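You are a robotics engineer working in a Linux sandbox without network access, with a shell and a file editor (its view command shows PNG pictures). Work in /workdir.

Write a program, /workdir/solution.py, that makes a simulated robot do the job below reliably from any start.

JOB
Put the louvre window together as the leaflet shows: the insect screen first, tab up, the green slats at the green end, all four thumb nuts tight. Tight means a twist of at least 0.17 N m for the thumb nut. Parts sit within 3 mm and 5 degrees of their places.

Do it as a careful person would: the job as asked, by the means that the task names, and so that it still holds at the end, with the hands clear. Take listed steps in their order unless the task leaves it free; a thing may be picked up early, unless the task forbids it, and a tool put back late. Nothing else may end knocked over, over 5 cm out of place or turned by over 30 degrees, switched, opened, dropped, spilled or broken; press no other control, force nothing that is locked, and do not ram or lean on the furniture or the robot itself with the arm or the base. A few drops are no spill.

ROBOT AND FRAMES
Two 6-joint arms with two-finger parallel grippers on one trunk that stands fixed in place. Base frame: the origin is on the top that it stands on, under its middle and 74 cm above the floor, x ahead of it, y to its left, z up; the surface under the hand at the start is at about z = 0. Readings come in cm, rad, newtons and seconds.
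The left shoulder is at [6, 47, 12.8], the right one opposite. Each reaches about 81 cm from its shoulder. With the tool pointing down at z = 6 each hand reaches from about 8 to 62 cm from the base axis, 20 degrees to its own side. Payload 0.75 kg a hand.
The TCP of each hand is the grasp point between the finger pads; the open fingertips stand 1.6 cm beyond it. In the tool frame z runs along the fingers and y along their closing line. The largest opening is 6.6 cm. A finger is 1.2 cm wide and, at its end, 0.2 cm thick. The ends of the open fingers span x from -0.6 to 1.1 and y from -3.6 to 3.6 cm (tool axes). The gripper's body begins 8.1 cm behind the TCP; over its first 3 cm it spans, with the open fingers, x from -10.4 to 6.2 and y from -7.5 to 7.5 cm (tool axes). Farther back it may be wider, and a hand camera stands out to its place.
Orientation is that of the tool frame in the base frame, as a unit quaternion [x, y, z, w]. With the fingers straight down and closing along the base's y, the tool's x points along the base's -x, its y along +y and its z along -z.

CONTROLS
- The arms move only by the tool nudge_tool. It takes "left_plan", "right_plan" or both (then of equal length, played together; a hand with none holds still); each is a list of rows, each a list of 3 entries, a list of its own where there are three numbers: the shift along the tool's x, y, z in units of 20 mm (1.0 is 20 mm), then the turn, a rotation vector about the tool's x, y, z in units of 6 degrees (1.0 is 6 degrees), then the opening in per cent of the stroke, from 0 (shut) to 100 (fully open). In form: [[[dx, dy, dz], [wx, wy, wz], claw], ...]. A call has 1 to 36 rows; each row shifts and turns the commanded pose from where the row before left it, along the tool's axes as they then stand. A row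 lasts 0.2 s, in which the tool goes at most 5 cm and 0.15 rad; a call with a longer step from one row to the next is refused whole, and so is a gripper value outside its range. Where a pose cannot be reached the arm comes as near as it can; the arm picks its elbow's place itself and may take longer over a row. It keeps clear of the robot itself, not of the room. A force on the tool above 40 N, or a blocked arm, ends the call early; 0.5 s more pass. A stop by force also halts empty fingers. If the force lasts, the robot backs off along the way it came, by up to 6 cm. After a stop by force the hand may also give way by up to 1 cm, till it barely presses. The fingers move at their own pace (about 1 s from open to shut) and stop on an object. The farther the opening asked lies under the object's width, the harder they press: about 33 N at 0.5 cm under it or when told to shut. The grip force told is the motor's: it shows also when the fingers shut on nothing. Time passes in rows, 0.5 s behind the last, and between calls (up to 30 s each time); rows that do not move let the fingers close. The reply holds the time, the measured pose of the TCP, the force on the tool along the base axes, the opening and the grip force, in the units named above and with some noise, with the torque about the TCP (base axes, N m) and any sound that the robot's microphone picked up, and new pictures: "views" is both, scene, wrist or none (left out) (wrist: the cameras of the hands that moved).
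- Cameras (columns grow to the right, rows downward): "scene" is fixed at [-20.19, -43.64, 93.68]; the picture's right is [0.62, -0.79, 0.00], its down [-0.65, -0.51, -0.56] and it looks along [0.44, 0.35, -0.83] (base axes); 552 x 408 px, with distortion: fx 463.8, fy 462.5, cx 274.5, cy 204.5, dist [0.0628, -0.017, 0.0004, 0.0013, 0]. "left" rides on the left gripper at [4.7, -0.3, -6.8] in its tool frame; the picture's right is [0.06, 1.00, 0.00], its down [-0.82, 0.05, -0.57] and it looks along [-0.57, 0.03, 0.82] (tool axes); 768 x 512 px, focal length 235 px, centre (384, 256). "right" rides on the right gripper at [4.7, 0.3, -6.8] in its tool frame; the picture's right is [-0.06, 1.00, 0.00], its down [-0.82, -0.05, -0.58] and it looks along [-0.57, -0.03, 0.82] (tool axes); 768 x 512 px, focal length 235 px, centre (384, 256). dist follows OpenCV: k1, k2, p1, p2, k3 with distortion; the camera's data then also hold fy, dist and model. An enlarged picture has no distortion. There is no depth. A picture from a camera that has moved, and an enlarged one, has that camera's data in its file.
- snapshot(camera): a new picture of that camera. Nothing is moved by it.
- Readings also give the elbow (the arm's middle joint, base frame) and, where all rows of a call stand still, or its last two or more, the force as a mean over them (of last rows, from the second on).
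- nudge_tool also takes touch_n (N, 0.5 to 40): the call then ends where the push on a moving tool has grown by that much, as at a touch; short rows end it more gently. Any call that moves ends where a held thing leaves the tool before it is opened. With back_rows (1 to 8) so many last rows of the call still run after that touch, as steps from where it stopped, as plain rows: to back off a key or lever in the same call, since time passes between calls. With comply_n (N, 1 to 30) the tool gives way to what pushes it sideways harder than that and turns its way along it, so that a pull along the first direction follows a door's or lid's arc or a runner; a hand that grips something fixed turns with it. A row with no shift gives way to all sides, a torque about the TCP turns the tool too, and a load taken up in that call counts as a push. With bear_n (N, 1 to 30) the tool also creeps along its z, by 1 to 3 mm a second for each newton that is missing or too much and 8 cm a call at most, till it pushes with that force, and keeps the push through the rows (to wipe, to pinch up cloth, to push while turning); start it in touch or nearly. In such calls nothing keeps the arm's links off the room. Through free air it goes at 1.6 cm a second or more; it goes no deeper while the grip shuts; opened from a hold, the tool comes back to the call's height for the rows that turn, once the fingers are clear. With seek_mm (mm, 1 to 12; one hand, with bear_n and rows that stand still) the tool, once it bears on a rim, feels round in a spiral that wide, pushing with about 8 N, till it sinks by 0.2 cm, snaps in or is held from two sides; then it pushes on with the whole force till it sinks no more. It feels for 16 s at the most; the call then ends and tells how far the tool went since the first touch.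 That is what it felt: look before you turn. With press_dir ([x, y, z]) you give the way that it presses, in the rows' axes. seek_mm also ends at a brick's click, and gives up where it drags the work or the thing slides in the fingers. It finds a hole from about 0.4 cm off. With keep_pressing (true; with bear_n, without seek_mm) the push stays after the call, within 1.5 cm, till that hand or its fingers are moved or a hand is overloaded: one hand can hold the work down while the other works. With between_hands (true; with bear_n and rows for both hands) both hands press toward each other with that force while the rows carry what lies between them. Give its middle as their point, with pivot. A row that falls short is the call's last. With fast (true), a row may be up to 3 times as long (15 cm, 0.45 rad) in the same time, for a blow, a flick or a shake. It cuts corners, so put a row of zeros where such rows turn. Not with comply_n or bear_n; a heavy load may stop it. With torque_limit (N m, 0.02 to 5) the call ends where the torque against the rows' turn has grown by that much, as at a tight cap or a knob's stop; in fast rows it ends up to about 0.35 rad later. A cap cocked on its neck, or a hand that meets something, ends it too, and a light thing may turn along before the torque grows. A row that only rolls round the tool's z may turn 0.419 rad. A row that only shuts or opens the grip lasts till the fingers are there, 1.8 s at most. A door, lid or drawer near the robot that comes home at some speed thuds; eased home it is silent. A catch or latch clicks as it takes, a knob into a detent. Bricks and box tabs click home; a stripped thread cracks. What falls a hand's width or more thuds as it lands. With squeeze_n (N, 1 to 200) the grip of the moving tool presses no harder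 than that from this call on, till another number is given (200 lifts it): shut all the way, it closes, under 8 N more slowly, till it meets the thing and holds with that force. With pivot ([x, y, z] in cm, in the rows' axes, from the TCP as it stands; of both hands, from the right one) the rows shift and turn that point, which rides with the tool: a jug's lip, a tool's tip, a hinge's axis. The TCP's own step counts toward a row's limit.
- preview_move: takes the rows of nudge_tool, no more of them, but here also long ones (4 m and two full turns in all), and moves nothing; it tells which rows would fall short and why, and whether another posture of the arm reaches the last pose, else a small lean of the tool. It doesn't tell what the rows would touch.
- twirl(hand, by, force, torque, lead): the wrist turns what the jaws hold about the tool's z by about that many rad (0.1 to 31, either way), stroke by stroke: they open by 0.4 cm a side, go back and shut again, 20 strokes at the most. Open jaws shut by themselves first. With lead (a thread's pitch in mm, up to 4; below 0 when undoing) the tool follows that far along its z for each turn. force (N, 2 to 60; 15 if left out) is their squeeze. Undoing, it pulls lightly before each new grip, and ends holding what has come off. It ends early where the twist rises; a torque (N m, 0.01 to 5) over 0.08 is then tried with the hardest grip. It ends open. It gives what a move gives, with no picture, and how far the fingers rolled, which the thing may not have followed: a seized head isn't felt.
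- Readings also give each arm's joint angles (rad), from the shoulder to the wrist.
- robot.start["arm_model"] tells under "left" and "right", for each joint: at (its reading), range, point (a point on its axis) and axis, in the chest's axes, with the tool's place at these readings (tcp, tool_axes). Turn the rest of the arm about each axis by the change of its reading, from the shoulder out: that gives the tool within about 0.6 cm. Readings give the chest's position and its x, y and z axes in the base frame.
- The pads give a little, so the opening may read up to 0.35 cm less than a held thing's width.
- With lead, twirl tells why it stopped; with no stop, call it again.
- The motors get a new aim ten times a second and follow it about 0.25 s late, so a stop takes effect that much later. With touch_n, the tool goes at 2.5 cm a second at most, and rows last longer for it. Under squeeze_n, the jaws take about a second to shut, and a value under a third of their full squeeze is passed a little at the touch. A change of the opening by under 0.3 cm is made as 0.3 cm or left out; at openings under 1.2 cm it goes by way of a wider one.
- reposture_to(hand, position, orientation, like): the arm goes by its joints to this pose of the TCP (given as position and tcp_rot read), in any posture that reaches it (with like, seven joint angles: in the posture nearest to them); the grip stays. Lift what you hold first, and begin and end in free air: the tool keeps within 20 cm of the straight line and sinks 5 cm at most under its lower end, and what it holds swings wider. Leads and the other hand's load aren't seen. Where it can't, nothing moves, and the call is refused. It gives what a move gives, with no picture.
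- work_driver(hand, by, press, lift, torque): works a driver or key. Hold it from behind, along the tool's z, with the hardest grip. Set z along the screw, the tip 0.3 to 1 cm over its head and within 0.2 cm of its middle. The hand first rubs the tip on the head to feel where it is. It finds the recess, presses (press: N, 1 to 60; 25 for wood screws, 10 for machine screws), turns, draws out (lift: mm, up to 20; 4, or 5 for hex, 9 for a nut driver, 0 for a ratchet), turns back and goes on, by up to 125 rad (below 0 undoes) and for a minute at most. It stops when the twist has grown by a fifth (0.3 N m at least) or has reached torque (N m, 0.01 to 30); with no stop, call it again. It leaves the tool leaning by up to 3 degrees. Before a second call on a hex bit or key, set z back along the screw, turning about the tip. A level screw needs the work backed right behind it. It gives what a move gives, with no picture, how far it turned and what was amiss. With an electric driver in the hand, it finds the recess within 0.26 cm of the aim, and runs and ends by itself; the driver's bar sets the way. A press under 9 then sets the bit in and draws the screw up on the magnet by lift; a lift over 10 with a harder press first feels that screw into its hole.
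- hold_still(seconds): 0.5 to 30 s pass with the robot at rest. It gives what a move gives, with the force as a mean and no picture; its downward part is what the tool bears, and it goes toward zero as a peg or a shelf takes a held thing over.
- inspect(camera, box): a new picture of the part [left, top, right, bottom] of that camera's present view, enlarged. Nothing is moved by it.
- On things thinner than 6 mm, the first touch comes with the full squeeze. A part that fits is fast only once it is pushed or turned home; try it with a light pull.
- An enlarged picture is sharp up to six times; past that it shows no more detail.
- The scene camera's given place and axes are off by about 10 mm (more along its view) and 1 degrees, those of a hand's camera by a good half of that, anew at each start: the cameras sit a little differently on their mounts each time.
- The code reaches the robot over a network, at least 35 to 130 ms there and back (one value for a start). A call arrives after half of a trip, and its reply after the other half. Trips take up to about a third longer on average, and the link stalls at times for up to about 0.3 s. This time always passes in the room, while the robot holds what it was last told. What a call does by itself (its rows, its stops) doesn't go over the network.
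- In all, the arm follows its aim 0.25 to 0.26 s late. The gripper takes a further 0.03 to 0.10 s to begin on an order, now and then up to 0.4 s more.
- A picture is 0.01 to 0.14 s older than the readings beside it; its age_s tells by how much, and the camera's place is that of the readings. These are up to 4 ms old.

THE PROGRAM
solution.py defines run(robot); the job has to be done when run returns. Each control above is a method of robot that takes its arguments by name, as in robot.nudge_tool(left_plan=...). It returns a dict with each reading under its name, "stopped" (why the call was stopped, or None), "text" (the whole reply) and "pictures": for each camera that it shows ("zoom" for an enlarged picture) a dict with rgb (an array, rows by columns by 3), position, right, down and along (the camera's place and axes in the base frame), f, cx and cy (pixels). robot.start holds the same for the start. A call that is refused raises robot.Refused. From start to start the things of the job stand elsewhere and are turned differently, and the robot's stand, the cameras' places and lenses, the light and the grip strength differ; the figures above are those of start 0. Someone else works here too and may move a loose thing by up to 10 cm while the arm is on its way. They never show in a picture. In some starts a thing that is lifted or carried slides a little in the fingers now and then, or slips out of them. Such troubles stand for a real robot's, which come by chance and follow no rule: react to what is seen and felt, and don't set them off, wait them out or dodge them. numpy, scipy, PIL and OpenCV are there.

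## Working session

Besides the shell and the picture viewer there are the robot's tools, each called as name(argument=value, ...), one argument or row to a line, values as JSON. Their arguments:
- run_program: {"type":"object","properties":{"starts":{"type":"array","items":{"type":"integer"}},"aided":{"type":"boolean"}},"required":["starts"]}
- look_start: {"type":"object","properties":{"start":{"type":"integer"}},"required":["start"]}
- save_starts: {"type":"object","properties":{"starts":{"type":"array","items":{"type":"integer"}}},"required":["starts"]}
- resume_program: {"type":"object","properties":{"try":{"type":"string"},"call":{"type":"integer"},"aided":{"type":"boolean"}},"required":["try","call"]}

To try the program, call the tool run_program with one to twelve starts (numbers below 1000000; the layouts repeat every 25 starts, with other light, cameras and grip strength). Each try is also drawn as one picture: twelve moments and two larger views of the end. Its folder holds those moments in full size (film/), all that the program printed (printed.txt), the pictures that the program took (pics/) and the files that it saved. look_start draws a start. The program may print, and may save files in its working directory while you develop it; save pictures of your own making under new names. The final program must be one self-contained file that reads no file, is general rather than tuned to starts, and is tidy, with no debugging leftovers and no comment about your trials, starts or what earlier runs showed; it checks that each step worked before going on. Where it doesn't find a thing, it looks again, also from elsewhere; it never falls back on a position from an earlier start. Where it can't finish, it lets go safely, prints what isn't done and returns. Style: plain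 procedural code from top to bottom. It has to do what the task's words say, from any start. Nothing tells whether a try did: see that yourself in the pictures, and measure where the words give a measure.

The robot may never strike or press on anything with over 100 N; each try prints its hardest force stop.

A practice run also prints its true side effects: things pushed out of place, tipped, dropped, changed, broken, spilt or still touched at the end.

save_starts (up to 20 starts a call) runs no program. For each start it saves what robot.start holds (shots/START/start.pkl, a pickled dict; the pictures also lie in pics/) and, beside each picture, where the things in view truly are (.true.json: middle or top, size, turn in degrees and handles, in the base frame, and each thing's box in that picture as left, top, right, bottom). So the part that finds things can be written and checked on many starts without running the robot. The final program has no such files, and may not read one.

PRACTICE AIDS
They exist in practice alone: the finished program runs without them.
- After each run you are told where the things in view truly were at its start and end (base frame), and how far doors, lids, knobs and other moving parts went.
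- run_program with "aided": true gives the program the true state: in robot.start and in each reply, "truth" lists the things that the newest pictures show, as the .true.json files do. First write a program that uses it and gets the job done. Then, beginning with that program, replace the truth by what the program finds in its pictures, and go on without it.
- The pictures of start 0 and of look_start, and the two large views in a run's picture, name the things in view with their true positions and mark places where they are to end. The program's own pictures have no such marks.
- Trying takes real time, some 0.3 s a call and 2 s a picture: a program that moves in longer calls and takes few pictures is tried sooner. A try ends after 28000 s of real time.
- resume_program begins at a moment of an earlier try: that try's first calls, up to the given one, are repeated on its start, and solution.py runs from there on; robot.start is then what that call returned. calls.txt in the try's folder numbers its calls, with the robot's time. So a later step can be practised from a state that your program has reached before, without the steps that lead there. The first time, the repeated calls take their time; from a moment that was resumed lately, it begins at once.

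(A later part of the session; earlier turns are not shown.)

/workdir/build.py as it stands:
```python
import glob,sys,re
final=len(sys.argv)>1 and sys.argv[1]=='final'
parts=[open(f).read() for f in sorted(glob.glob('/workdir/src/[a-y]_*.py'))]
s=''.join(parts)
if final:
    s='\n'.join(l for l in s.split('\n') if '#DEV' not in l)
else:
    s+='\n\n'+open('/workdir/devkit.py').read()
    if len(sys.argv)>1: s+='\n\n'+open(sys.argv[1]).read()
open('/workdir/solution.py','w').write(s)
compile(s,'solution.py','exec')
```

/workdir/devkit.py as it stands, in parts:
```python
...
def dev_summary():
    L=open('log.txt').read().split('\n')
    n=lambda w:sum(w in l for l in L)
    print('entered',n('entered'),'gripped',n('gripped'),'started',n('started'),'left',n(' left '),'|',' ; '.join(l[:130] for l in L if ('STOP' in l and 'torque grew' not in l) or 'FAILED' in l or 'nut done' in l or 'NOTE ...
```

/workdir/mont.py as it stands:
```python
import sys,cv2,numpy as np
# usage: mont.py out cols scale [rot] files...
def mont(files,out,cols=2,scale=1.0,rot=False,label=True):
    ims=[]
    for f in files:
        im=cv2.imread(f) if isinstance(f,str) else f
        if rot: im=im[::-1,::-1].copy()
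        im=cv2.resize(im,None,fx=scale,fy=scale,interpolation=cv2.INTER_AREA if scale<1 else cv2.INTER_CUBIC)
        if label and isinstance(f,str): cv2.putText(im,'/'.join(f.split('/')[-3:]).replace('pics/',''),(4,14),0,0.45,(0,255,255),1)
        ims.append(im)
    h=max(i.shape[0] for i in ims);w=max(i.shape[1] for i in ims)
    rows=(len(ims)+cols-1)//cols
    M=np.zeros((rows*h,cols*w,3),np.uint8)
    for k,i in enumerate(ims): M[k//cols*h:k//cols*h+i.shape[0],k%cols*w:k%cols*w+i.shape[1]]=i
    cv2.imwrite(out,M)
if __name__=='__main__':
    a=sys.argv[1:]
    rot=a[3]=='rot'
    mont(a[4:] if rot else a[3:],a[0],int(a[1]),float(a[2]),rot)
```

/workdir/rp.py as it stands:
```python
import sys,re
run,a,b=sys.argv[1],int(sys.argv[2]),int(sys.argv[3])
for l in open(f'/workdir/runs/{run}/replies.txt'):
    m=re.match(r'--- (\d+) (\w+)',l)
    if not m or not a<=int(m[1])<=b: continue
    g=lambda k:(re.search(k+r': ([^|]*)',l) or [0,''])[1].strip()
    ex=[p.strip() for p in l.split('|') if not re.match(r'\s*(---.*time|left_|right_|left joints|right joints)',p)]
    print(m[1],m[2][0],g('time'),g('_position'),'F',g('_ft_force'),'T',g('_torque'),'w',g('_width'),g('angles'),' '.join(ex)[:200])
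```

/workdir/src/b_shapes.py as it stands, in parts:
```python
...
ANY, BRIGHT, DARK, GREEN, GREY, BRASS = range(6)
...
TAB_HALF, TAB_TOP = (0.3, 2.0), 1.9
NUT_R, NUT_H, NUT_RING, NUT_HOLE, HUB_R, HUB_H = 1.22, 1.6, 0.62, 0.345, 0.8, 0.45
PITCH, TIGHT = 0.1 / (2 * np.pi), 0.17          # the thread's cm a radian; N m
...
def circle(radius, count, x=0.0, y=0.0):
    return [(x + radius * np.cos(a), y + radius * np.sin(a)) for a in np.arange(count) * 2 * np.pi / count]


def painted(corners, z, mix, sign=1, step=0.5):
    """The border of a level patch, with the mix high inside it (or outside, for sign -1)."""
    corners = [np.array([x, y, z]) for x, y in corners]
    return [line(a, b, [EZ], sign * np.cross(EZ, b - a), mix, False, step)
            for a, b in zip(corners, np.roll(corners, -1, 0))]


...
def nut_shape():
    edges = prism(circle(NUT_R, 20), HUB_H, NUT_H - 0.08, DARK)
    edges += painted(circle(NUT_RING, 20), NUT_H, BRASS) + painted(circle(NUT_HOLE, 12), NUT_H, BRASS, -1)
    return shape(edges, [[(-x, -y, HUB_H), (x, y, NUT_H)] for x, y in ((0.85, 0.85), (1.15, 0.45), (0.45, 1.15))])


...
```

View /workdir/v/a.png

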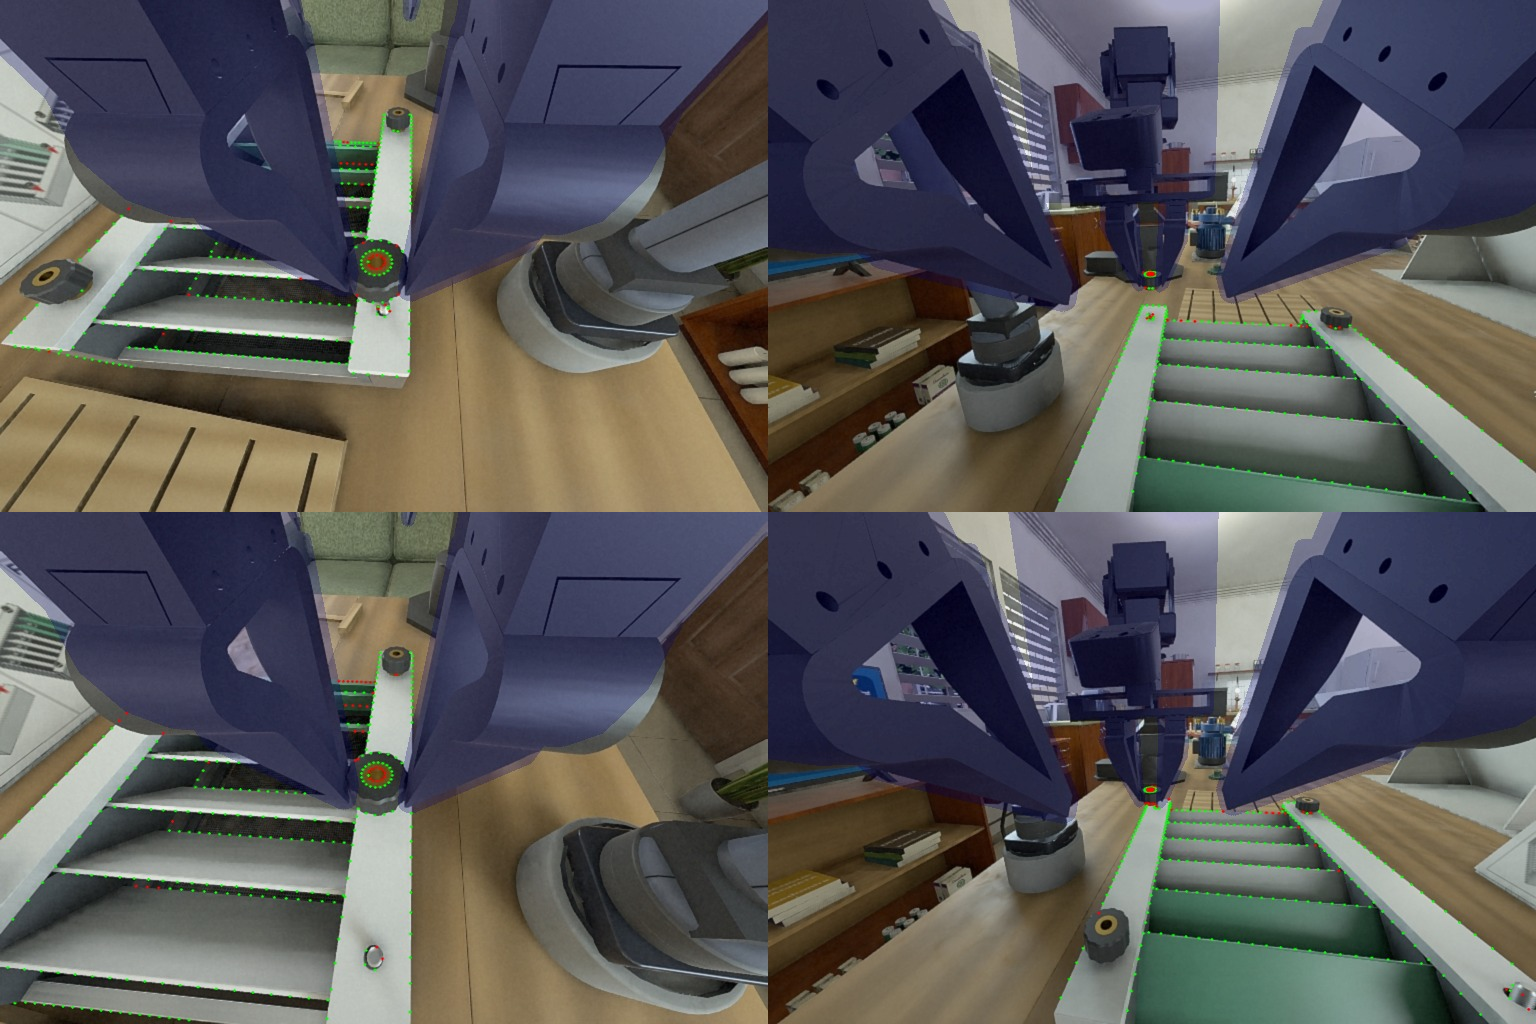

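```bash
cd /workdir && python3 - <<'E'
p='src/b_shapes.py';s=open(p).read()
s=s.replace('''    edges += painted(circle(NUT_RING, 20), NUT_H, BRASS) + painted(circle(NUT_HOLE, 12), NUT_H, BRASS, -1)
''','''    edges += painted(circle(NUT_RING, 20), NUT_H, BRASS)
''')
s=s.replace("NUT_R, NUT_H, NUT_RING, NUT_HOLE, HUB_R, HUB_H = 1.22, 1.6, 0.62, 0.345, 0.8, 0.45","NUT_R, NUT_H, NUT_RING, HUB_H = 1.22, 1.6, 0.62, 0.45")
open(p,'w').write(s)
s=open('devkit.py').read()
s=s.replace("'left',n(' left '),'|'","'|'").replace("or 'nut done' in l ","").replace("print('entered'","print('twists',[l.split()[4] for l in L if 'nut done' in l],'entered'")
open('devkit.py','w').write(s)
E
python3 build.py
```

```text
(no output)
```

run_program(
  starts=[1,2,3,4],
  aided=true,
)

```text
start 1: the program ran to its end; ended at 1454 s after 720 calls; force stops 0; side effects: none; picture: runs/032_start1/film.png
truly, at the start (base frame, cm): louvre frame middle [33.7, -9.2, 4.4], turned -89.0 degrees; insect screen middle [34.5, -31.8, 1.0], turned -81.0 degrees; white slat middle [23.2, 14.4, 3.3], turned -86.0 degrees; white slat middle [31.6, 15.1, 3.3], turned -86.0 degrees; white slat middle [35.8, 15.4, 3.3], turned -86.0 degrees; white slat middle [44.2, 16.0, 3.3], turned -86.0 degrees; green slat middle [27.4, 14.8, 3.3], turned -86.0 degrees; green slat middle [40.0, 15.7, 3.3], turned -86.0 degrees; cover strip middle [31.5, -46.7, 1.6], turned -93.0 degrees; cover strip middle [31.1, -52.9, 1.6], turned -93.0 degrees; thumb nut middle [13.2, 24.4, 0.8], turned 21.0 degrees; thumb nut middle [19.7, 30.6, 0.8], turned -66.0 degrees; thumb nut middle [35.1, 35.7, 0.8], turned -108.0 degrees; thumb nut middle [35.1, 30.8, 0.8], turned -73.0 degrees; slat board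 middle [33.7, 15.2, 0.9], turned -86.0 degrees; corroded impeller middle [26.0, 43.0, 1.2], turned -70.0 degrees
truly, at the end (base frame, cm): louvre frame middle [24.7, -11.9, 4.4], turned 178.0 degrees; insect screen middle [24.9, -12.1, 1.5], turned 178.0 degrees; white slat middle [24.6, -13.8, 4.8], turned -2.0 degrees; white slat middle [24.8, -9.9, 4.8], turned -2.0 degrees; white slat middle [25.0, -6.0, 4.8], turned -2.0 degrees; white slat middle [25.1, -2.1, 4.8], turned -2.0 degrees; green slat middle [24.2, -21.6, 4.8], turned -2.0 degrees; green slat middle [24.4, -17.7, 4.8], turned -2.0 degrees; cover strip middle [34.3, -12.2, 7.6], turned -2.0 degrees; cover strip middle [15.3, -11.4, 7.6], turned -2.0 degrees; thumb nut middle [33.8, -22.3, 8.8], turned -25.0 degrees; thumb nut middle [15.6, -1.5, 8.8], turned -135.0 degrees; thumb nut middle [14.8, -21.5, 8.8], turned 147.0 degrees; thumb nut middle [34.6, -2.3, 8.8], turned -146.0 degrees; corroded impeller middle [26.0, 43.0, 1.2], turned -70.0 degrees; strip rest middle [31.3, -49.8, 0.6], turned -93.0 degrees
The louvre window is together.
twists ['0.42', '0.49', '0.44', '0.42'] entered 11 gripped 18 started 4 |

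start 2: the program ran to its end; ended at 438 s after 214 calls; force stops 0; side effects: none; picture: runs/032_start2/film.png
truly, at the start (base frame, cm): louvre frame middle [34.0, -1.9, 4.4], turned -88.0 degrees; insect screen middle [26.7, -23.7, 1.0], turned -86.0 degrees; white slat middle [20.5, 21.5, 3.3], turned -90.0 degrees; white slat middle [28.9, 21.5, 3.3], turned -90.0 degrees; white slat middle [33.1, 21.5, 3.3], turned -90.0 degrees; white slat middle [41.5, 21.5, 3.3], turned -90.0 degrees; green slat middle [24.7, 21.5, 3.3], turned -90.0 degrees; green slat middle [37.3, 21.5, 3.3], turned -90.0 degrees; cover strip middle [39.1, -38.9, 1.6], turned -85.0 degrees; cover strip middle [39.6, -45.1, 1.6], turned -85.0 degrees; thumb nut middle [8.6, 23.8, 0.8], turned 42.0 degrees; thumb nut middle [24.5, 37.7, 0.8], turned -95.0 degrees; thumb nut middle [46.5, 32.4, 0.8], turned -130.0 degrees; thumb nut middle [39.1, 41.1, 0.8], turned 157.0 degrees; slat board middle [31.0, 21.5, 0.9], turned -90.0 degrees; leaflet middle [66.7, -12.9, 13.3], turned -91.0 degrees
truly, at the end (base frame, cm): louvre frame middle [24.3, -4.0, 4.4], turned -174.0 degrees; insect screen middle [24.4, -3.9, 1.5], turned -174.0 degrees; white slat middle [24.4, -5.9, 4.8], turned 6.0 degrees; white slat middle [24.0, -2.0, 4.8], turned 6.0 degrees; white slat middle [33.0, 21.5, 3.3], turned -90.0 degrees; white slat middle [41.4, 21.5, 3.3], turned -90.0 degrees; green slat middle [25.4, -13.6, 4.8], turned 6.0 degrees; green slat middle [24.8, -9.8, 4.8], turned 6.0 degrees; cover strip middle [39.1, -38.9, 1.6], turned -85.0 degrees; cover strip middle [39.6, -45.1, 1.6], turned -85.0 degrees; thumb nut middle [8.6, 23.8, 0.8], turned 42.0 degrees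; thumb nut middle [24.5, 37.7, 0.8], turned -95.0 degrees; thumb nut middle [46.5, 32.4, 0.8], turned -130.0 degrees; slat board middle [30.9, 21.5, 0.9], turned -90.0 degrees; leaflet middle [66.7, -12.9, 13.3], turned -91.0 degrees; strip rest middle [39.3, -42.0, 0.6], turned -85.0 degrees
Not finished: it found no way there; nothing moved
twists [] entered 8 gripped 6 started 0 |  213  437.9 FAILED it found no way there; nothing moved

start 3: the program ran to its end; ended at 301 s after 153 calls; force stops 0; side effects: none; picture: runs/032_start3/film.png
truly, at the start (base frame, cm): louvre frame middle [30.5, -7.6, 4.4], turned -82.0 degrees; insect screen middle [36.0, -31.2, 1.0], turned -96.0 degrees; white slat middle [16.2, 17.2, 3.3], turned -91.0 degrees; white slat middle [24.6, 17.1, 3.3], turned -91.0 degrees; white slat middle [28.8, 17.0, 3.3], turned -91.0 degrees; white slat middle [37.2, 17.0, 3.3], turned -91.0 degrees; green slat middle [20.4, 17.1, 3.3], turned -91.0 degrees; green slat middle [33.0, 17.0, 3.3], turned -91.0 degrees; cover strip middle [32.4, -45.8, 1.6], turned -97.0 degrees; cover strip middle [31.6, -51.9, 1.6], turned -97.0 degrees; thumb nut middle [7.9, 23.5, 0.8], turned 39.0 degrees; thumb nut middle [31.7, 35.0, 0.8], turned -99.0 degrees; thumb nut middle [32.0, 29.8, 0.8], turned -82.0 degrees; thumb nut middle [38.5, 34.0, 0.8], turned -167.0 degrees; slat board middle [26.7, 17.1, 0.9], turned -91.0 degrees; leaflet middle [64.0, -17.1, 13.3], turned -93.0 degrees
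truly, at the end (base frame, cm): louvre frame middle [25.4, -8.7, 4.4], turned -179.0 degrees; insect screen middle [25.6, -8.6, 1.5], turned -179.0 degrees; white slat middle [16.2, 17.2, 3.3], turned -91.0 degrees; white slat middle [24.6, 17.1, 3.3], turned -91.0 degrees; white slat middle [28.8, 17.0, 3.3], turned -91.0 degrees; white slat middle [37.2, 17.0, 3.3], turned -91.0 degrees; green slat middle [20.4, 17.1, 3.3], turned -91.0 degrees; green slat middle [33.0, 17.0, 3.3], turned -91.0 degrees; cover strip middle [32.4, -45.8, 1.6], turned -97.0 degrees; cover strip middle [31.6, -51.9, 1.6], turned -97.0 degrees; thumb nut middle [7.9, 23.5, 0.8], turned 39.0 degrees; thumb nut middle [38.5, 34.0, 0.8], turned -167.0 degrees; slat board middle [26.7, 17.1, 0.9], turned -91.0 degrees; strip rest middle [32.0, -48.8, 0.6], turned -97.0 degrees; cover nut middle [19.6, 62.0, 16.7], turned -90.0 degrees; pump cover middle [24.0, 62.0, 16.6], turned -90.0 degrees
Not finished: the rack could not be gripped
twists [] entered 3 gripped 3 started 0 |  153  301.2 FAILED the rack could not be gripped

start 4: the program ran to its end; ended at 311 s after 161 calls; force stops 0; side effects: none; picture: runs/032_start4/film.png
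truly, at the start (base frame, cm): louvre frame middle [31.8, -4.4, 4.4], turned -90.0 degrees; insect screen middle [35.0, -25.2, 1.0], turned -90.0 degrees; white slat middle [20.4, 20.0, 3.3], turned -85.0 degrees; white slat middle [28.7, 20.7, 3.3], turned -85.0 degrees; white slat middle [32.9, 21.1, 3.3], turned -85.0 degrees; white slat middle [41.3, 21.9, 3.3], turned -85.0 degrees; green slat middle [24.6, 20.3, 3.3], turned -85.0 degrees; green slat middle [37.1, 21.5, 3.3], turned -85.0 degrees; cover strip middle [35.5, -41.0, 1.6], turned -106.0 degrees; cover strip middle [33.8, -47.0, 1.6], turned -106.0 degrees; thumb nut middle [11.2, 29.4, 0.8], turned -10.0 degrees; thumb nut middle [18.6, 38.1, 0.8], turned 109.0 degrees; thumb nut middle [34.0, 37.1, 0.8], turned -100.0 degrees; thumb nut middle [42.9, 41.0, 0.8], turned 62.0 degrees; slat board middle [30.8, 20.9, 0.9], turned -85.0 degrees; leaflet middle [61.6, -11.3, 13.3], turned -98.0 degrees
truly, at the end (base frame, cm): louvre frame middle [25.0, -5.1, 4.4], turned -176.0 degrees; insect screen middle [25.2, -5.2, 1.5], turned -176.0 degrees; white slat middle [20.4, 20.0, 3.3], turned -85.0 degrees; white slat middle [28.7, 20.7, 3.3], turned -85.0 degrees; white slat middle [32.9, 21.1, 3.3], turned -85.0 degrees; white slat middle [41.3, 21.9, 3.3], turned -85.0 degrees; green slat middle [24.6, 20.3, 3.3], turned -85.0 degrees; green slat middle [37.1, 21.5, 3.3], turned -85.0 degrees; cover strip middle [35.5, -41.0, 1.6], turned -106.0 degrees; cover strip middle [33.8, -47.0, 1.6], turned -106.0 degrees; thumb nut middle [11.2, 29.4, 0.8], turned -10.0 degrees; thumb nut middle [18.6, 38.1, 0.8], turned 109.0 degrees; thumb nut middle [42.9, 41.0, 0.8], turned 62.0 degrees; slat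 board middle [30.8, 20.9, 0.9], turned -85.0 degrees; strip rest middle [34.7, -44.0, 0.6], turned -106.0 degrees; corroded impeller middle [26.0, 48.0, 1.2], turned -70.0 degrees
Not finished: the rack could not be gripped
twists [] entered 5 gripped 3 started 0 |  161  310.5 FAILED the rack could not be gripped
```

```bash
cd /workdir && for s in 2 3 4; do echo == $s; grep -v settle runs/032_start$s/log.txt | tail -16 | cut -c1-210; done; tail -3 runs/032_start2/calls.txt | cut -c1-400; grep -E "entered|relate" runs/032_start4/log.txt | cut -c1-220; ls -l --time-style=full-iso runs/032_start*/log.txt
```

```text
== 2
 179  368.1 relate slat ((0.62 844) (0.97 120)) off place [-0.07 0.05 -0.02] [0.15 0.03 0.04] grip [-2.16 0.22 11.51] [-0.14 -0.12 0.15] frame [25.14 -4.07 -0.07] [-0.10 -0.38 -83.34]
 179  368.1 left slat [0.06 0.05 0.02]
 179  368.1 SAVED slat3
 182  376.7 spot rack ((0.73 157 [31.43 21.41] -89.41) (0.73 157 [31.43 21.41] -89.39) (0.58 153 [31.37 25.51] -89.50))
 186  383.9 spot rack ((0.67 126 [31.45 21.40] -89.34))
 187  385.5 gripped rack 0.20 [0.01 0.02 -0.02]
 193  397.6 relate slat ((0.67 814) (0.81 150)) off place [-0.24 0.24 9.16] [0.76 0.09 -0.18] grip [-2.30 -0.03 5.48] [0.28 0.11 -0.07] frame [25.14 -4.18 -0.13] [-0.40 -0.46 -83.21]
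 198  407.4 relate slat ((0.70 724) (0.70 161)) off place [-0.08 0.03 4.90] [0.21 -0.14 -0.00] grip [-2.32 0.02 5.42] [-0.50 0.09 0.14] frame [25.15 -4.12 -0.08] [-0.07 -0.35 -83.36]
 198  407.4 entered slat [0.91 0.95] (-0.90 2.00 -0.60)
 203  414.9 relate slat ((0.68 837) (0.97 120)) off place [-0.06 0.02 -0.02] [-0.37 -0.01 0.07] grip [-2.39 0.42 11.55] [0.18 0.20 -0.12] frame [25.16 -4.10 -0.08] [0.06 -0.26 -83.22]
 203  414.9 left slat [0.06 0.07 0.02]
 203  414.9 SAVED slat4
 206  423.6 spot rack ((0.84 105 [23.03 21.20] -89.27) (0.77 105 [31.41 21.39] -89.30) (0.77 105 [31.41 21.38] -89.28))
 209  428.7 spot rack ((0.53 105 [31.44 21.46] -89.37) (0.47 114 [23.30 21.38] -89.36) (0.47 105 [23.25 25.14] -89.42))
 212  433.3 spot rack ((0.62 87 [23.84 -0.08] -173.03) (0.52 97 [31.36 21.31] -89.16) (0.52 97 [31.30 21.40] -89.36))
 213  437.9 FAILED it found no way there; nothing moved
== 3
 108  229.7 spot frame ((0.54 539 [25.20 -8.75] -89.11) (0.54 539 [25.20 -8.70] -89.12) (0.41 517 [25.06 -4.71] -89.13))
 108  229.7 turned [25.20 -8.75] -89.11 goal [25.00 -8.00]
 110  234.2 SAVED slat0
 113  241.0 spot rack ((0.72 238 [26.12 16.77] -90.67) (0.72 238 [26.10 16.77] -90.65) (0.63 195 [26.15 21.20] -90.62))
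 117  248.2 spot rack ((0.52 147 [26.09 16.74] -90.73))
 121  253.9 spot rack ((0.67 238 [26.14 16.74] -90.69) (0.67 238 [26.14 16.75] -90.67) (0.57 209 [26.16 18.47] -90.59))
 124  258.6 spot rack ((0.52 145 [26.11 16.72] -90.71))
 128  264.2 spot rack ((0.68 238 [26.10 16.73] -90.73) (0.68 238 [26.11 16.75] -90.70) (0.58 193 [26.17 22.84] -90.55))
 131  268.9 spot rack ((0.53 145 [26.09 16.71] -90.76))
 135  274.5 spot rack ((0.67 240 [26.12 16.77] -90.61) (0.67 240 [26.12 16.77] -90.63) (0.57 208 [26.14 18.53] -90.53))
 138  279.1 spot rack ((0.52 144 [26.07 16.73] -90.75))
 142  284.8 spot rack ((0.70 238 [26.13 16.75] -90.63) (0.70 238 [26.13 16.75] -90.65) (0.60 196 [26.17 21.25] -90.57))
 145  289.5 spot rack ((0.54 148 [26.09 16.72] -90.76))
 149  295.1 spot rack ((0.68 237 [26.11 16.76] -90.70) (0.68 237 [26.11 16.76] -90.72) (0.58 196 [26.17 21.34] -90.64))
 152  299.7 spot rack ((0.53 147 [26.10 16.73] -90.79))
 153  301.2 FAILED the rack could not be gripped
== 4
 117  240.9 spot frame ((0.63 610 [24.96 -5.00] -85.27) (0.63 609 [25.01 -4.94] -85.38) (0.63 611 [24.95 -4.88] -85.26))
 117  240.9 turned [24.96 -5.00] -85.27 goal [25.00 -4.97]
 119  246.7 SAVED slat0
 122  253.2 spot rack ((0.73 258 [30.57 20.97] -84.13) (0.73 258 [30.57 20.97] -84.11) (0.62 241 [30.25 24.01] -84.09))
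 125  257.9 spot rack ((0.51 157 [30.58 20.97] -84.13))
 129  263.4 spot rack ((0.77 257 [30.57 20.98] -84.13) (0.77 257 [30.57 20.98] -84.11) (0.65 261 [30.47 21.87] -84.18))
 132  268.1 spot rack ((0.54 158 [30.55 20.96] -84.27))
 136  273.7 spot rack ((0.78 259 [30.55 20.97] -84.21) (0.78 259 [30.55 20.97] -84.18) (0.69 239 [30.17 24.62] -84.20))
 139  278.4 spot rack ((0.51 155 [30.56 20.94] -84.21))
 143  283.9 spot rack ((0.75 255 [30.55 20.97] -84.17) (0.75 255 [30.55 20.97] -84.15) (0.64 260 [30.45 21.86] -84.20))
 146  288.6 spot rack ((0.53 158 [30.57 20.95] -84.24))
 150  294.2 spot rack ((0.77 256 [30.57 20.97] -84.15) (0.77 256 [30.57 20.98] -84.13) (0.66 258 [30.46 21.86] -84.21))
 153  298.8 spot rack ((0.51 154 [30.58 20.96] -84.15))
 157  304.4 spot rack ((0.77 258 [30.56 20.98] -84.17) (0.77 258 [30.56 20.98] -84.19) (0.68 238 [30.23 24.14] -84.17))
 160  309.1 spot rack ((0.54 157 [30.56 20.95] -84.30))
 161  310.5 FAILED the rack could not be gripped
211 432.5 s reposture_to
212 433.3 s nudge_tool
213 437.9 s nudge_tool
  63  137.2 relate screen ((0.74 268) (0.76 201)) off place [-0.20 -0.12 9.34] [0.56 0.25 -0.03] grip [0.00 0.00 2.47] [-0.17 0.14 -0.18] frame [31.74 -4.13 0.07] [-0.68 -0.06 0.58]
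  67  144.4 relate screen ((0.72 359) (0.71 130)) off place [-0.00 -0.21 5.79] [-0.58 0.18 0.00] grip [0.01 -0.00 2.47] [0.14 0.02 0.14] frame [31.72 -4.10 -0.06] [-0.42 -0.07 0.54]
  67  144.4 entered screen [1.03 0.96 0.80 0.87] (-3.90 -4.30 -1.10)
  72  154.1 relate screen ((0.66 428) (0.58 124)) off place [-0.12 -0.02 3.50] [1.17 -0.23 0.25] grip [0.12 0.02 1.86] [-1.48 0.39 0.03] frame [31.68 -4.23 -0.00] [-0.12 -0.14 0.25]
  72  154.1 entered screen [0.24 0.34 0.66 0.56] (-2.60 -3.80 -1.60)
  74  156.7 relate screen ((0.71 366) (0.43 132)) off place [-0.05 0.09 5.23] [1.09 1.30 1.35] grip [0.14 0.06 1.81] [0.23 -1.48 -0.58] frame [31.62 -4.37 0.08] [-0.36 -0.12 -0.24]
  74  156.7 relate screen ((0.72 386) (0.73 146)) off place [-0.10 0.18 4.77] [11.12 0.01 0.10] grip [-0.19 -0.01 2.39] [-9.81 -0.23 0.12] frame [31.72 -4.14 -0.04] [-0.35 -0.05 0.31]
  78  164.2 relate screen ((0.59 437) (0.60 108)) off place [-0.07 0.02 3.53] [0.89 -0.24 -0.16] grip [-0.16 0.03 2.00] [-0.91 -0.42 -0.27] frame [31.65 -4.19 -0.03] [-0.25 -0.08 0.18]
  78  164.2 entered screen [0.24 0.34 0.59 0.49] (-2.80 -5.70 1.70)
  80  166.7 relate screen ((0.66 403) (0.72 153)) off place [0.08 0.17 5.11] [7.59 -2.23 0.16] grip [-0.39 -0.03 2.31] [-7.16 1.70 -0.65] frame [31.67 -4.16 -0.14] [-0.12 0.16 0.39]
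  84  173.8 relate screen ((0.59 401) (0.48 153)) off place [-0.10 0.12 2.89] [4.71 0.90 0.33] grip [-0.45 -0.01 2.24] [-5.10 -0.75 -0.17] frame [31.66 -4.21 -0.04] [0.12 -0.04 0.13]
  84  173.8 relate screen ((0.58 409) (0.67 134)) off place [-0.04 1.02 3.54] [0.10 0.13 0.66] grip [-1.08 -0.04 1.33] [-0.49 0.02 -0.50] frame [31.66 -4.21 -0.04] [0.12 -0.04 0.13]
  84  173.8 entered screen [0.43 0.37 0.40 0.45] (-3.20 -5.50 -0.70)
  86  176.6 relate screen ((0.64 350) (0.37 138)) off place [0.00 0.96 5.11] [0.76 0.18 0.51] grip [-1.04 -0.05 1.40] [-0.46 0.04 0.03] frame [31.66 -4.20 -0.08] [-0.15 0.10 0.22]
  86  176.6 relate screen ((0.64 359) (0.57 147)) off place [-0.07 0.57 4.99] [4.69 -1.55 1.39] grip [-0.73 -0.01 1.66] [-4.48 1.71 -0.97] frame [31.68 -4.19 -0.10] [-0.06 0.18 0.34]
  93  191.4 relate screen ((0.64 356) (0.73 156)) off place [-0.05 -0.11 2.76] [1.45 1.80 0.23] grip [-0.57 -0.02 2.25] [-0.98 -1.58 0.11] frame [31.64 -4.46 -0.05] [0.11 -0.04 -0.08]
  93  191.4 entered screen [1.38 0.61 1.01 1.78] (-3.60 -2.80 0.00)
  98  198.2 relate screen ((0.63 686) (0.72 185)) off place [0.14 -0.08 -0.05] [-0.01 0.06 -0.24] grip [-3.35 0.03 8.09] [0.14 -0.33 -0.03] frame [31.67 -4.48 -0.12] [-0.02 0.11 0.13]
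-rw-r--r-- 1 agent agent 26194 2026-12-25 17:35:01.776986349 +0000 runs/032_start1/log.txt
-rw-r--r-- 1 agent agent  9665 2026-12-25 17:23:36.985186958 +0000 runs/032_start2/log.txt
-rw-r--r-- 1 agent agent  5975 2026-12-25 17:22:15.959645658 +0000 runs/032_start3/log.txt
-rw-r--r-- 1 agent agent  7352 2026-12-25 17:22:27.139646129 +0000 runs/032_start4/log.txt
```

```bash
cd /workdir && python3 mont.py v/a.png 2 1 runs/032_start3/o/0113*.jpg runs/032_start3/o/0117*.jpg runs/032_start2/o/0206*.jpg runs/032_start2/o/0209*.jpg
```

```text
(no output)
```

View /workdir/v/a.png

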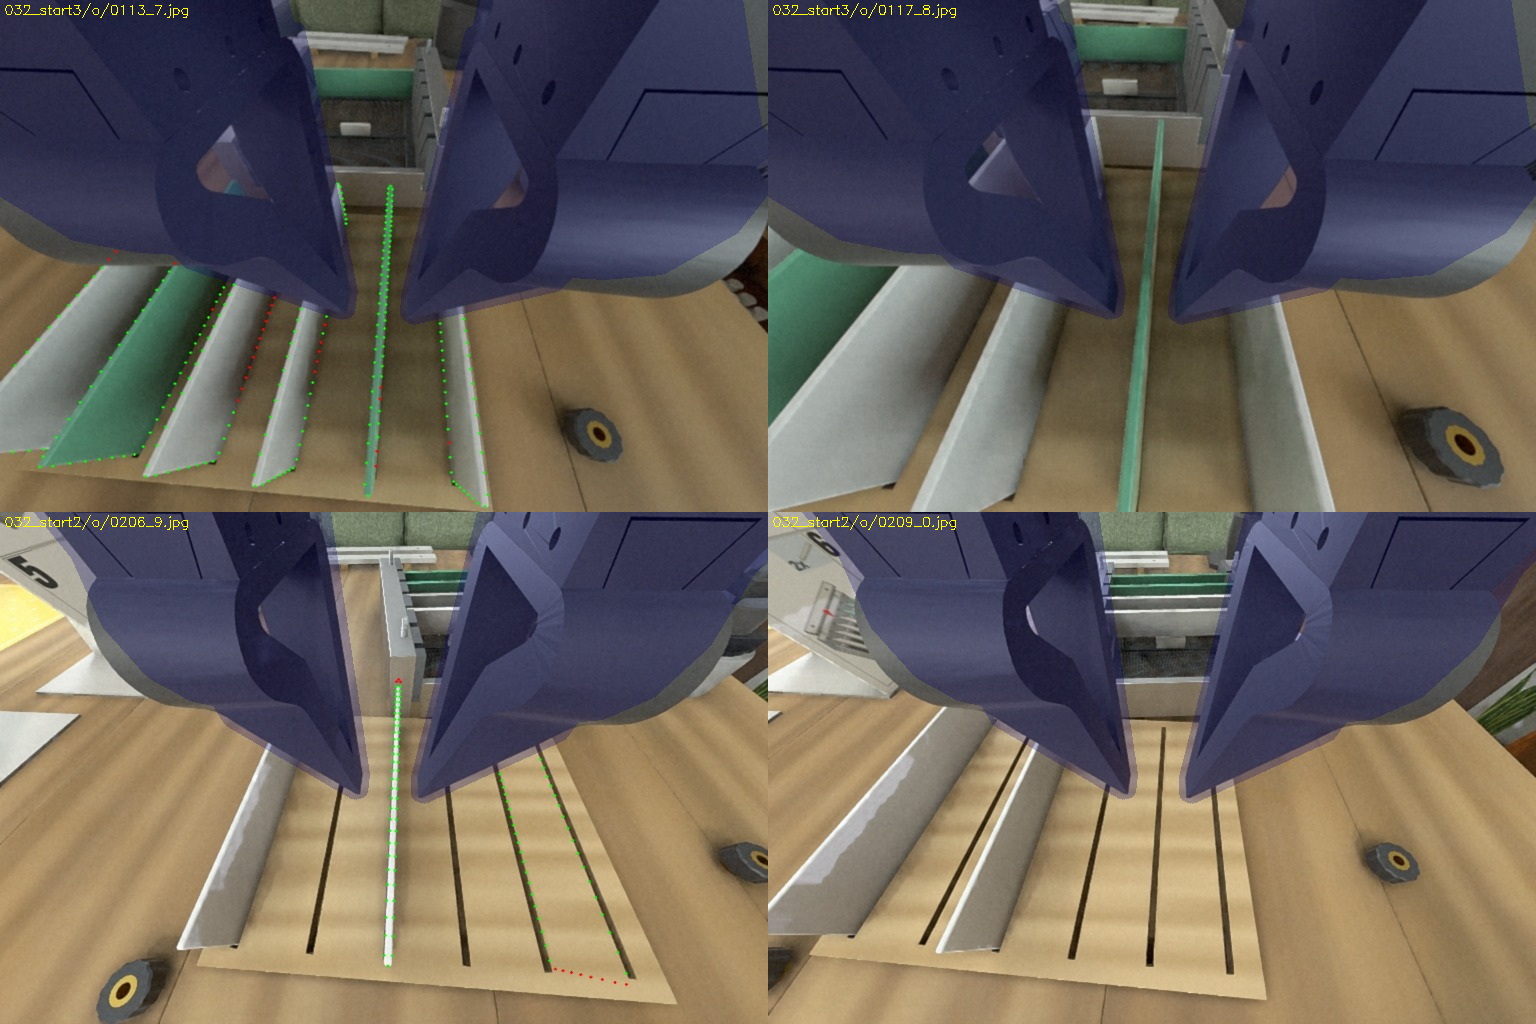

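```bash
cd /workdir && sed -n '/SAVED cal/,/SAVED screen/p' runs/032_start4/log.txt | grep -E "settle|entered|gripped" | cut -c1-150; python3 rp.py 032_start4 66 74 | cut -c1-170; cat dv.py; python3 - <<'E'
import pickle,glob
for f in sorted(glob.glob('/workdir/runs/032_start4/o/00[6-9]*.pkl')):
    v,s,o,t=pickle.load(open(f,'rb'))
    print(f[-10:],[(k['centre'],k['yaw'],k['tilt'],k['foot_top_z']) for k in t if 'screen' in k['name'] or 'frame' in k['name']])
E
python3 mont.py v/a.png 1 1 runs/032_start4/o/0067*.jpg runs/032_start4/o/0072*.jpg
```

```text
  54  121.7   settle [0.07 0.01 0.03] [-0.98 -1.72 3.62 -0.82 -3.21 0.10]
  57  124.7 gripped screen 0.53 [-0.00 -0.01 -0.02]
  64  140.0   settle [0.11 0.04 0.22] [-0.03 1.00 4.50 -2.70 -3.43 -1.32]
  67  144.4 entered screen [1.03 0.96 0.80 0.87] (-3.90 -4.30 -1.10)
  68  147.2   settle [0.24 0.18 0.21] [-3.47 0.88 4.26 -2.48 -2.19 1.63]
  69  149.8   settle [0.08 0.04 0.22] [-0.38 -3.98 -0.23 1.08 4.11 -3.64]
  72  154.1 entered screen [0.24 0.34 0.66 0.56] (-2.60 -3.80 -1.60)
  75  160.1   settle [0.13 0.11 0.15] [-0.71 0.85 -0.13 6.99 -1.41 -3.48]
  78  164.2 entered screen [0.24 0.34 0.59 0.49] (-2.80 -5.70 1.70)
  81  169.7   settle [0.12 0.04 0.10] [-0.33 -1.31 4.02 -2.67 0.09 -1.27]
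  84  173.8 entered screen [0.43 0.37 0.40 0.45] (-3.20 -5.50 -0.70)
  87  179.5   settle [0.58 0.53 0.13] [7.97 2.76 0.95 7.42 -6.18 -2.62]
  88  182.1   settle [0.31 0.32 0.15] [6.51 -0.29 0.46 0.52 -4.40 0.02]
  89  184.7   settle [0.20 0.20 0.07] [3.70 2.73 -5.13 0.62 1.73 -2.11]
  90  187.3   settle [0.21 0.10 0.13] [1.94 6.20 -5.71 1.35 0.68 -0.48]
  93  191.4 entered screen [1.38 0.61 1.01 1.78] (-3.60 -2.80 0.00)
66 r 143.7 [31.8, -4.48, 8.78] F [-3.4, -3.4, -1.2] T [0.07, -0.02, 0.02] w 0.53 [1.03, 0.552, 0.0, 1.236, -0.01, 1.374, -0.518] 
67 r 144.4 [31.8, -4.47, 8.76] F [-3.9, -4.3, -1.1] T [0.11, -0.04, -0.03] w 0.53 [1.03, 0.557, 0.0, 1.229, -0.01, 1.381, -0.518] 
68 r 147.2 [32.13, -4.47, 7.95] F [0.8, 0.3, 0.4] T [-0.05, 0.09, 0.02] w 0.53 [1.04, 0.548, 0.0, 1.272, -0.054, 1.314, -0.492] 
69 r 149.8 [31.95, -4.34, 8.32] F [-1.1, -3.6, 3.6] T [0.1, 0.0, 0.02] w 0.53 [1.044, 0.545, 0.0, 1.265, -0.051, 1.323, -0.497] 
70 r 150.6 [31.95, -4.35, 8.36] F [-0.2, -0.2, -0.4] T [-0.04, -0.01, -0.02] w 0.53 [1.044, 0.545, 0.0, 1.264, -0.051, 1.326, -0.497] 
71 r 153.4 [31.65, -4.37, 5.98] F [-1.9, -4.3, -2.2] T [0.06, -0.06, -0.03] w 0.53 [1.033, 0.578, 0.0, 1.288, -0.012, 1.292, -0.515] 
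72 r 154.1 [31.66, -4.36, 5.93] F [-2.6, -3.8, -1.6] T [0.06, -0.11, -0.06] w 0.53 [1.031, 0.579, 0.0, 1.286, -0.007, 1.293, -0.518] 
73 r 155.9 [31.67, -4.38, 7.59] F [0.7, -0.6, -3.2] T [0.06, -0.08, 0.03] w 0.53 [1.031, 0.564, 0.0, 1.257, -0.007, 1.34, -0.518] 
74 r 156.7 [31.7, -4.35, 7.69] F [0.5, 0.1, -3.2] T [0.06, -0.08, 0.0] w 0.53 [1.031, 0.564, 0.0, 1.255, -0.007, 1.342, -0.518] 
import pickle,glob,json,time,os
for _f in ['a_base','b_shapes','c_vision']: exec(open(f'/workdir/src/{_f}.py').read())
from mont import mont
np.set_printoptions(precision=2,suppress=True,linewidth=200)
def rpose(r,h): return pose(r[h+'_position'],Rotation.from_quat(r[h+'_tcp_rot']).as_matrix())
def mkview(pic):
    R=Rotation.from_matrix(np.array([pic['right'],pic['down'],pic['along']]).T).as_matrix()
    im=cv2.GaussianBlur(np.asarray(pic['rgb']).astype(np.float32),(0,0),0.6)
    return dict(T=pose(pic['position'],R),f=pic['f'],centre=np.array([pic['cx'],pic['cy']])-.5,image=im,mask=np.zeros(im.shape[:2],bool))
def draw(view,sought,others=(),scale=1.0,rot=True):
    im=(255*(view['image'].clip(0,255)/255)**0.7).astype(np.uint8)[:,:,::-1].copy()
    im[view['mask']]=im[view['mask']]//2+np.array([40,0,0],np.uint8)
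    im=cv2.resize(im,None,fx=scale,fy=scale,interpolation=cv2.INTER_CUBIC)
    for t in sought:
        P,px,n,m=visible_edges(view,t,list(sought)+list(others))
        if not len(P): continue
        o,s=edge_candidates(view,px,n,m,3);mt=(s*np.exp(-.5*(o/0.8)**2)).max(1)
        for p,k in zip(px,mt):
            cv2.circle(im,tuple((((p+.5)*scale-.5)*16).astype(int)),int(14),(0,255,0) if k>.4 else (0,0,255),-1,cv2.LINE_AA,4)
    return im[::-1,::-1].copy() if rot else im
def calib(s,h):
    tool=rpose(s,h);best=None
    th=dict(T=tool,shape=finger_shape(s[h+'_width']))
    for dz in (-1,0,1):
        v=mkview(s['pictures'][h]);T0=v['T'].copy();v['T']=v['T']@pose((0,0,dz))
        q=fit([v],[th],[freedom([v],v['T'],(.6,.6,.6),0)],reach=50)
        q=fit([v],[th],[freedom([v],v['T'],.2,.6*DEG)],reach=8)
        if best is None or q[0][0]>best[0]: best=(q[0][0],v)
    return inv(T0)@best[1]['T']
def truth(k):
    out={}
    for f in glob.glob(f'/workdir/shots/{k}/pics/*.true.json'):
        d=json.load(open(f)); d=d if isinstance(d,list) else d['things']
        for t in d: out[(t['name'],tuple(t['centre']))]=t
    return list(out.values())
SH=dict(frame=frame_shape(),screen=screen_shape(),green=slat_shape(GREEN),white=slat_shape(BRIGHT),strip=strip_shape(),nut=nut_shape())
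def true_things(ts):
    out=[]
    for t in ts:
        c=t['centre'];y=t['yaw']*DEG;n=t['name']
        if n=='louvre frame': out.append(dict(kind='frame',T=flat(c[0],c[1],y+np.pi/2)))
        if n=='insect screen': out.append(dict(kind='screen',T=flat(c[0],c[1],y+np.pi/2,t['foot_top_z'][0])))
        if n.endswith(' slat'): out.append(dict(kind=n.split()[0],T=flat(c[0],c[1],y,c[2]-2.8)))
        if n=='cover strip': out.append(dict(kind='strip',T=flat(c[0],c[1],y+np.pi/2,c[2]-.4)))
        if n=='thumb nut': out.append(dict(kind='nut',T=flat(c[0],c[1],y,t['foot_top_z'][0])))
        if n=='slat board': out.append(dict(kind='board',T=flat(c[0],c[1],y),shape=dict(edges=None,boxes=np.array([[(-9.7,-12.2,0),(9.7,12.2,1.8)]]))))
    for t in out:
        if 'shape' not in t: t['shape']=SH[t['kind']]
    return out

def load_o(path):
    views,sought,others,tr=pickle.load(open(path,'rb'))
    for v in views:
        v['image']=cv2.imdecode(v['image'],1).astype(np.float32);v['mask']=np.unpackbits(v['mask'])[:v['size'][0]*v['size'][1]].reshape(v['size']).astype(bool)
    for t in sought+others:
        k=t['kind'];t['shape']=SH.get(k) or SH.get(t.get('colour'),None)
    return views,sought,others,tr
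0063_7.pkl [([31.8, -4.4, 4.4], -90.0, 0, [0.0, 8.8]), ([31.5, -4.4, 10.9], -90.0, 0, [9.9, 11.9])]
0067_8.pkl [([31.8, -4.4, 4.4], -90.0, 0, [0.0, 8.8]), ([31.7, -4.5, 7.3], -90.0, 1, [6.2, 8.4])]
0072_9.pkl [([31.8, -4.4, 4.4], -90.0, 0, [0.0, 8.8]), ([31.6, -4.4, 4.5], -90.0, 11, [2.0, 7.0])]
0074_0.pkl [([31.8, -4.4, 4.4], -90.0, 0, [0.0, 8.8]), ([31.6, -4.3, 6.3], -90.0, 11, [3.8, 8.7])]
0074_1.pkl [([31.8, -4.4, 4.4], -90.0, 0, [0.0, 8.8]), ([31.6, -4.3, 6.3], -90.0, 11, [3.8, 8.7])]
0078_2.pkl [([31.8, -4.4, 4.4], -90.0, 0, [0.0, 8.8]), ([31.7, -4.3, 4.7], -88.0, 13, [0.5, 9.0])]
0080_3.pkl [([31.8, -4.4, 4.4], -90.0, 0, [0.0, 8.8]), ([31.8, -4.3, 6.6], -90.0, 8, [4.1, 9.0])]
0084_4.pkl [([31.8, -4.4, 4.4], -90.0, 0, [0.0, 8.8]), ([31.6, -4.3, 4.4], -90.0, 6, [2.5, 6.2])]
0084_5.pkl [([31.8, -4.4, 4.4], -90.0, 0, [0.0, 8.8]), ([31.6, -4.3, 4.4], -90.0, 6, [2.5, 6.2])]
0086_6.pkl [([31.8, -4.4, 4.4], -90.0, 0, [0.0, 8.8]), ([31.7, -4.3, 6.0], -90.0, 6, [4.1, 7.8])]
0086_7.pkl [([31.8, -4.4, 4.4], -90.0, 0, [0.0, 8.8]), ([31.7, -4.3, 6.0], -90.0, 6, [4.1, 7.8])]
0093_8.pkl [([31.8, -4.6, 4.4], -90.0, 0, [0.0, 8.8]), ([31.7, -4.8, 4.3], -90.0, 2, [2.8, 5.8])]
0098_9.pkl [([31.8, -4.6, 4.4], -90.0, 0, [0.0, 8.8]), ([31.9, -4.7, 1.5], -91.0, 0, [0.5, 2.4])]
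```

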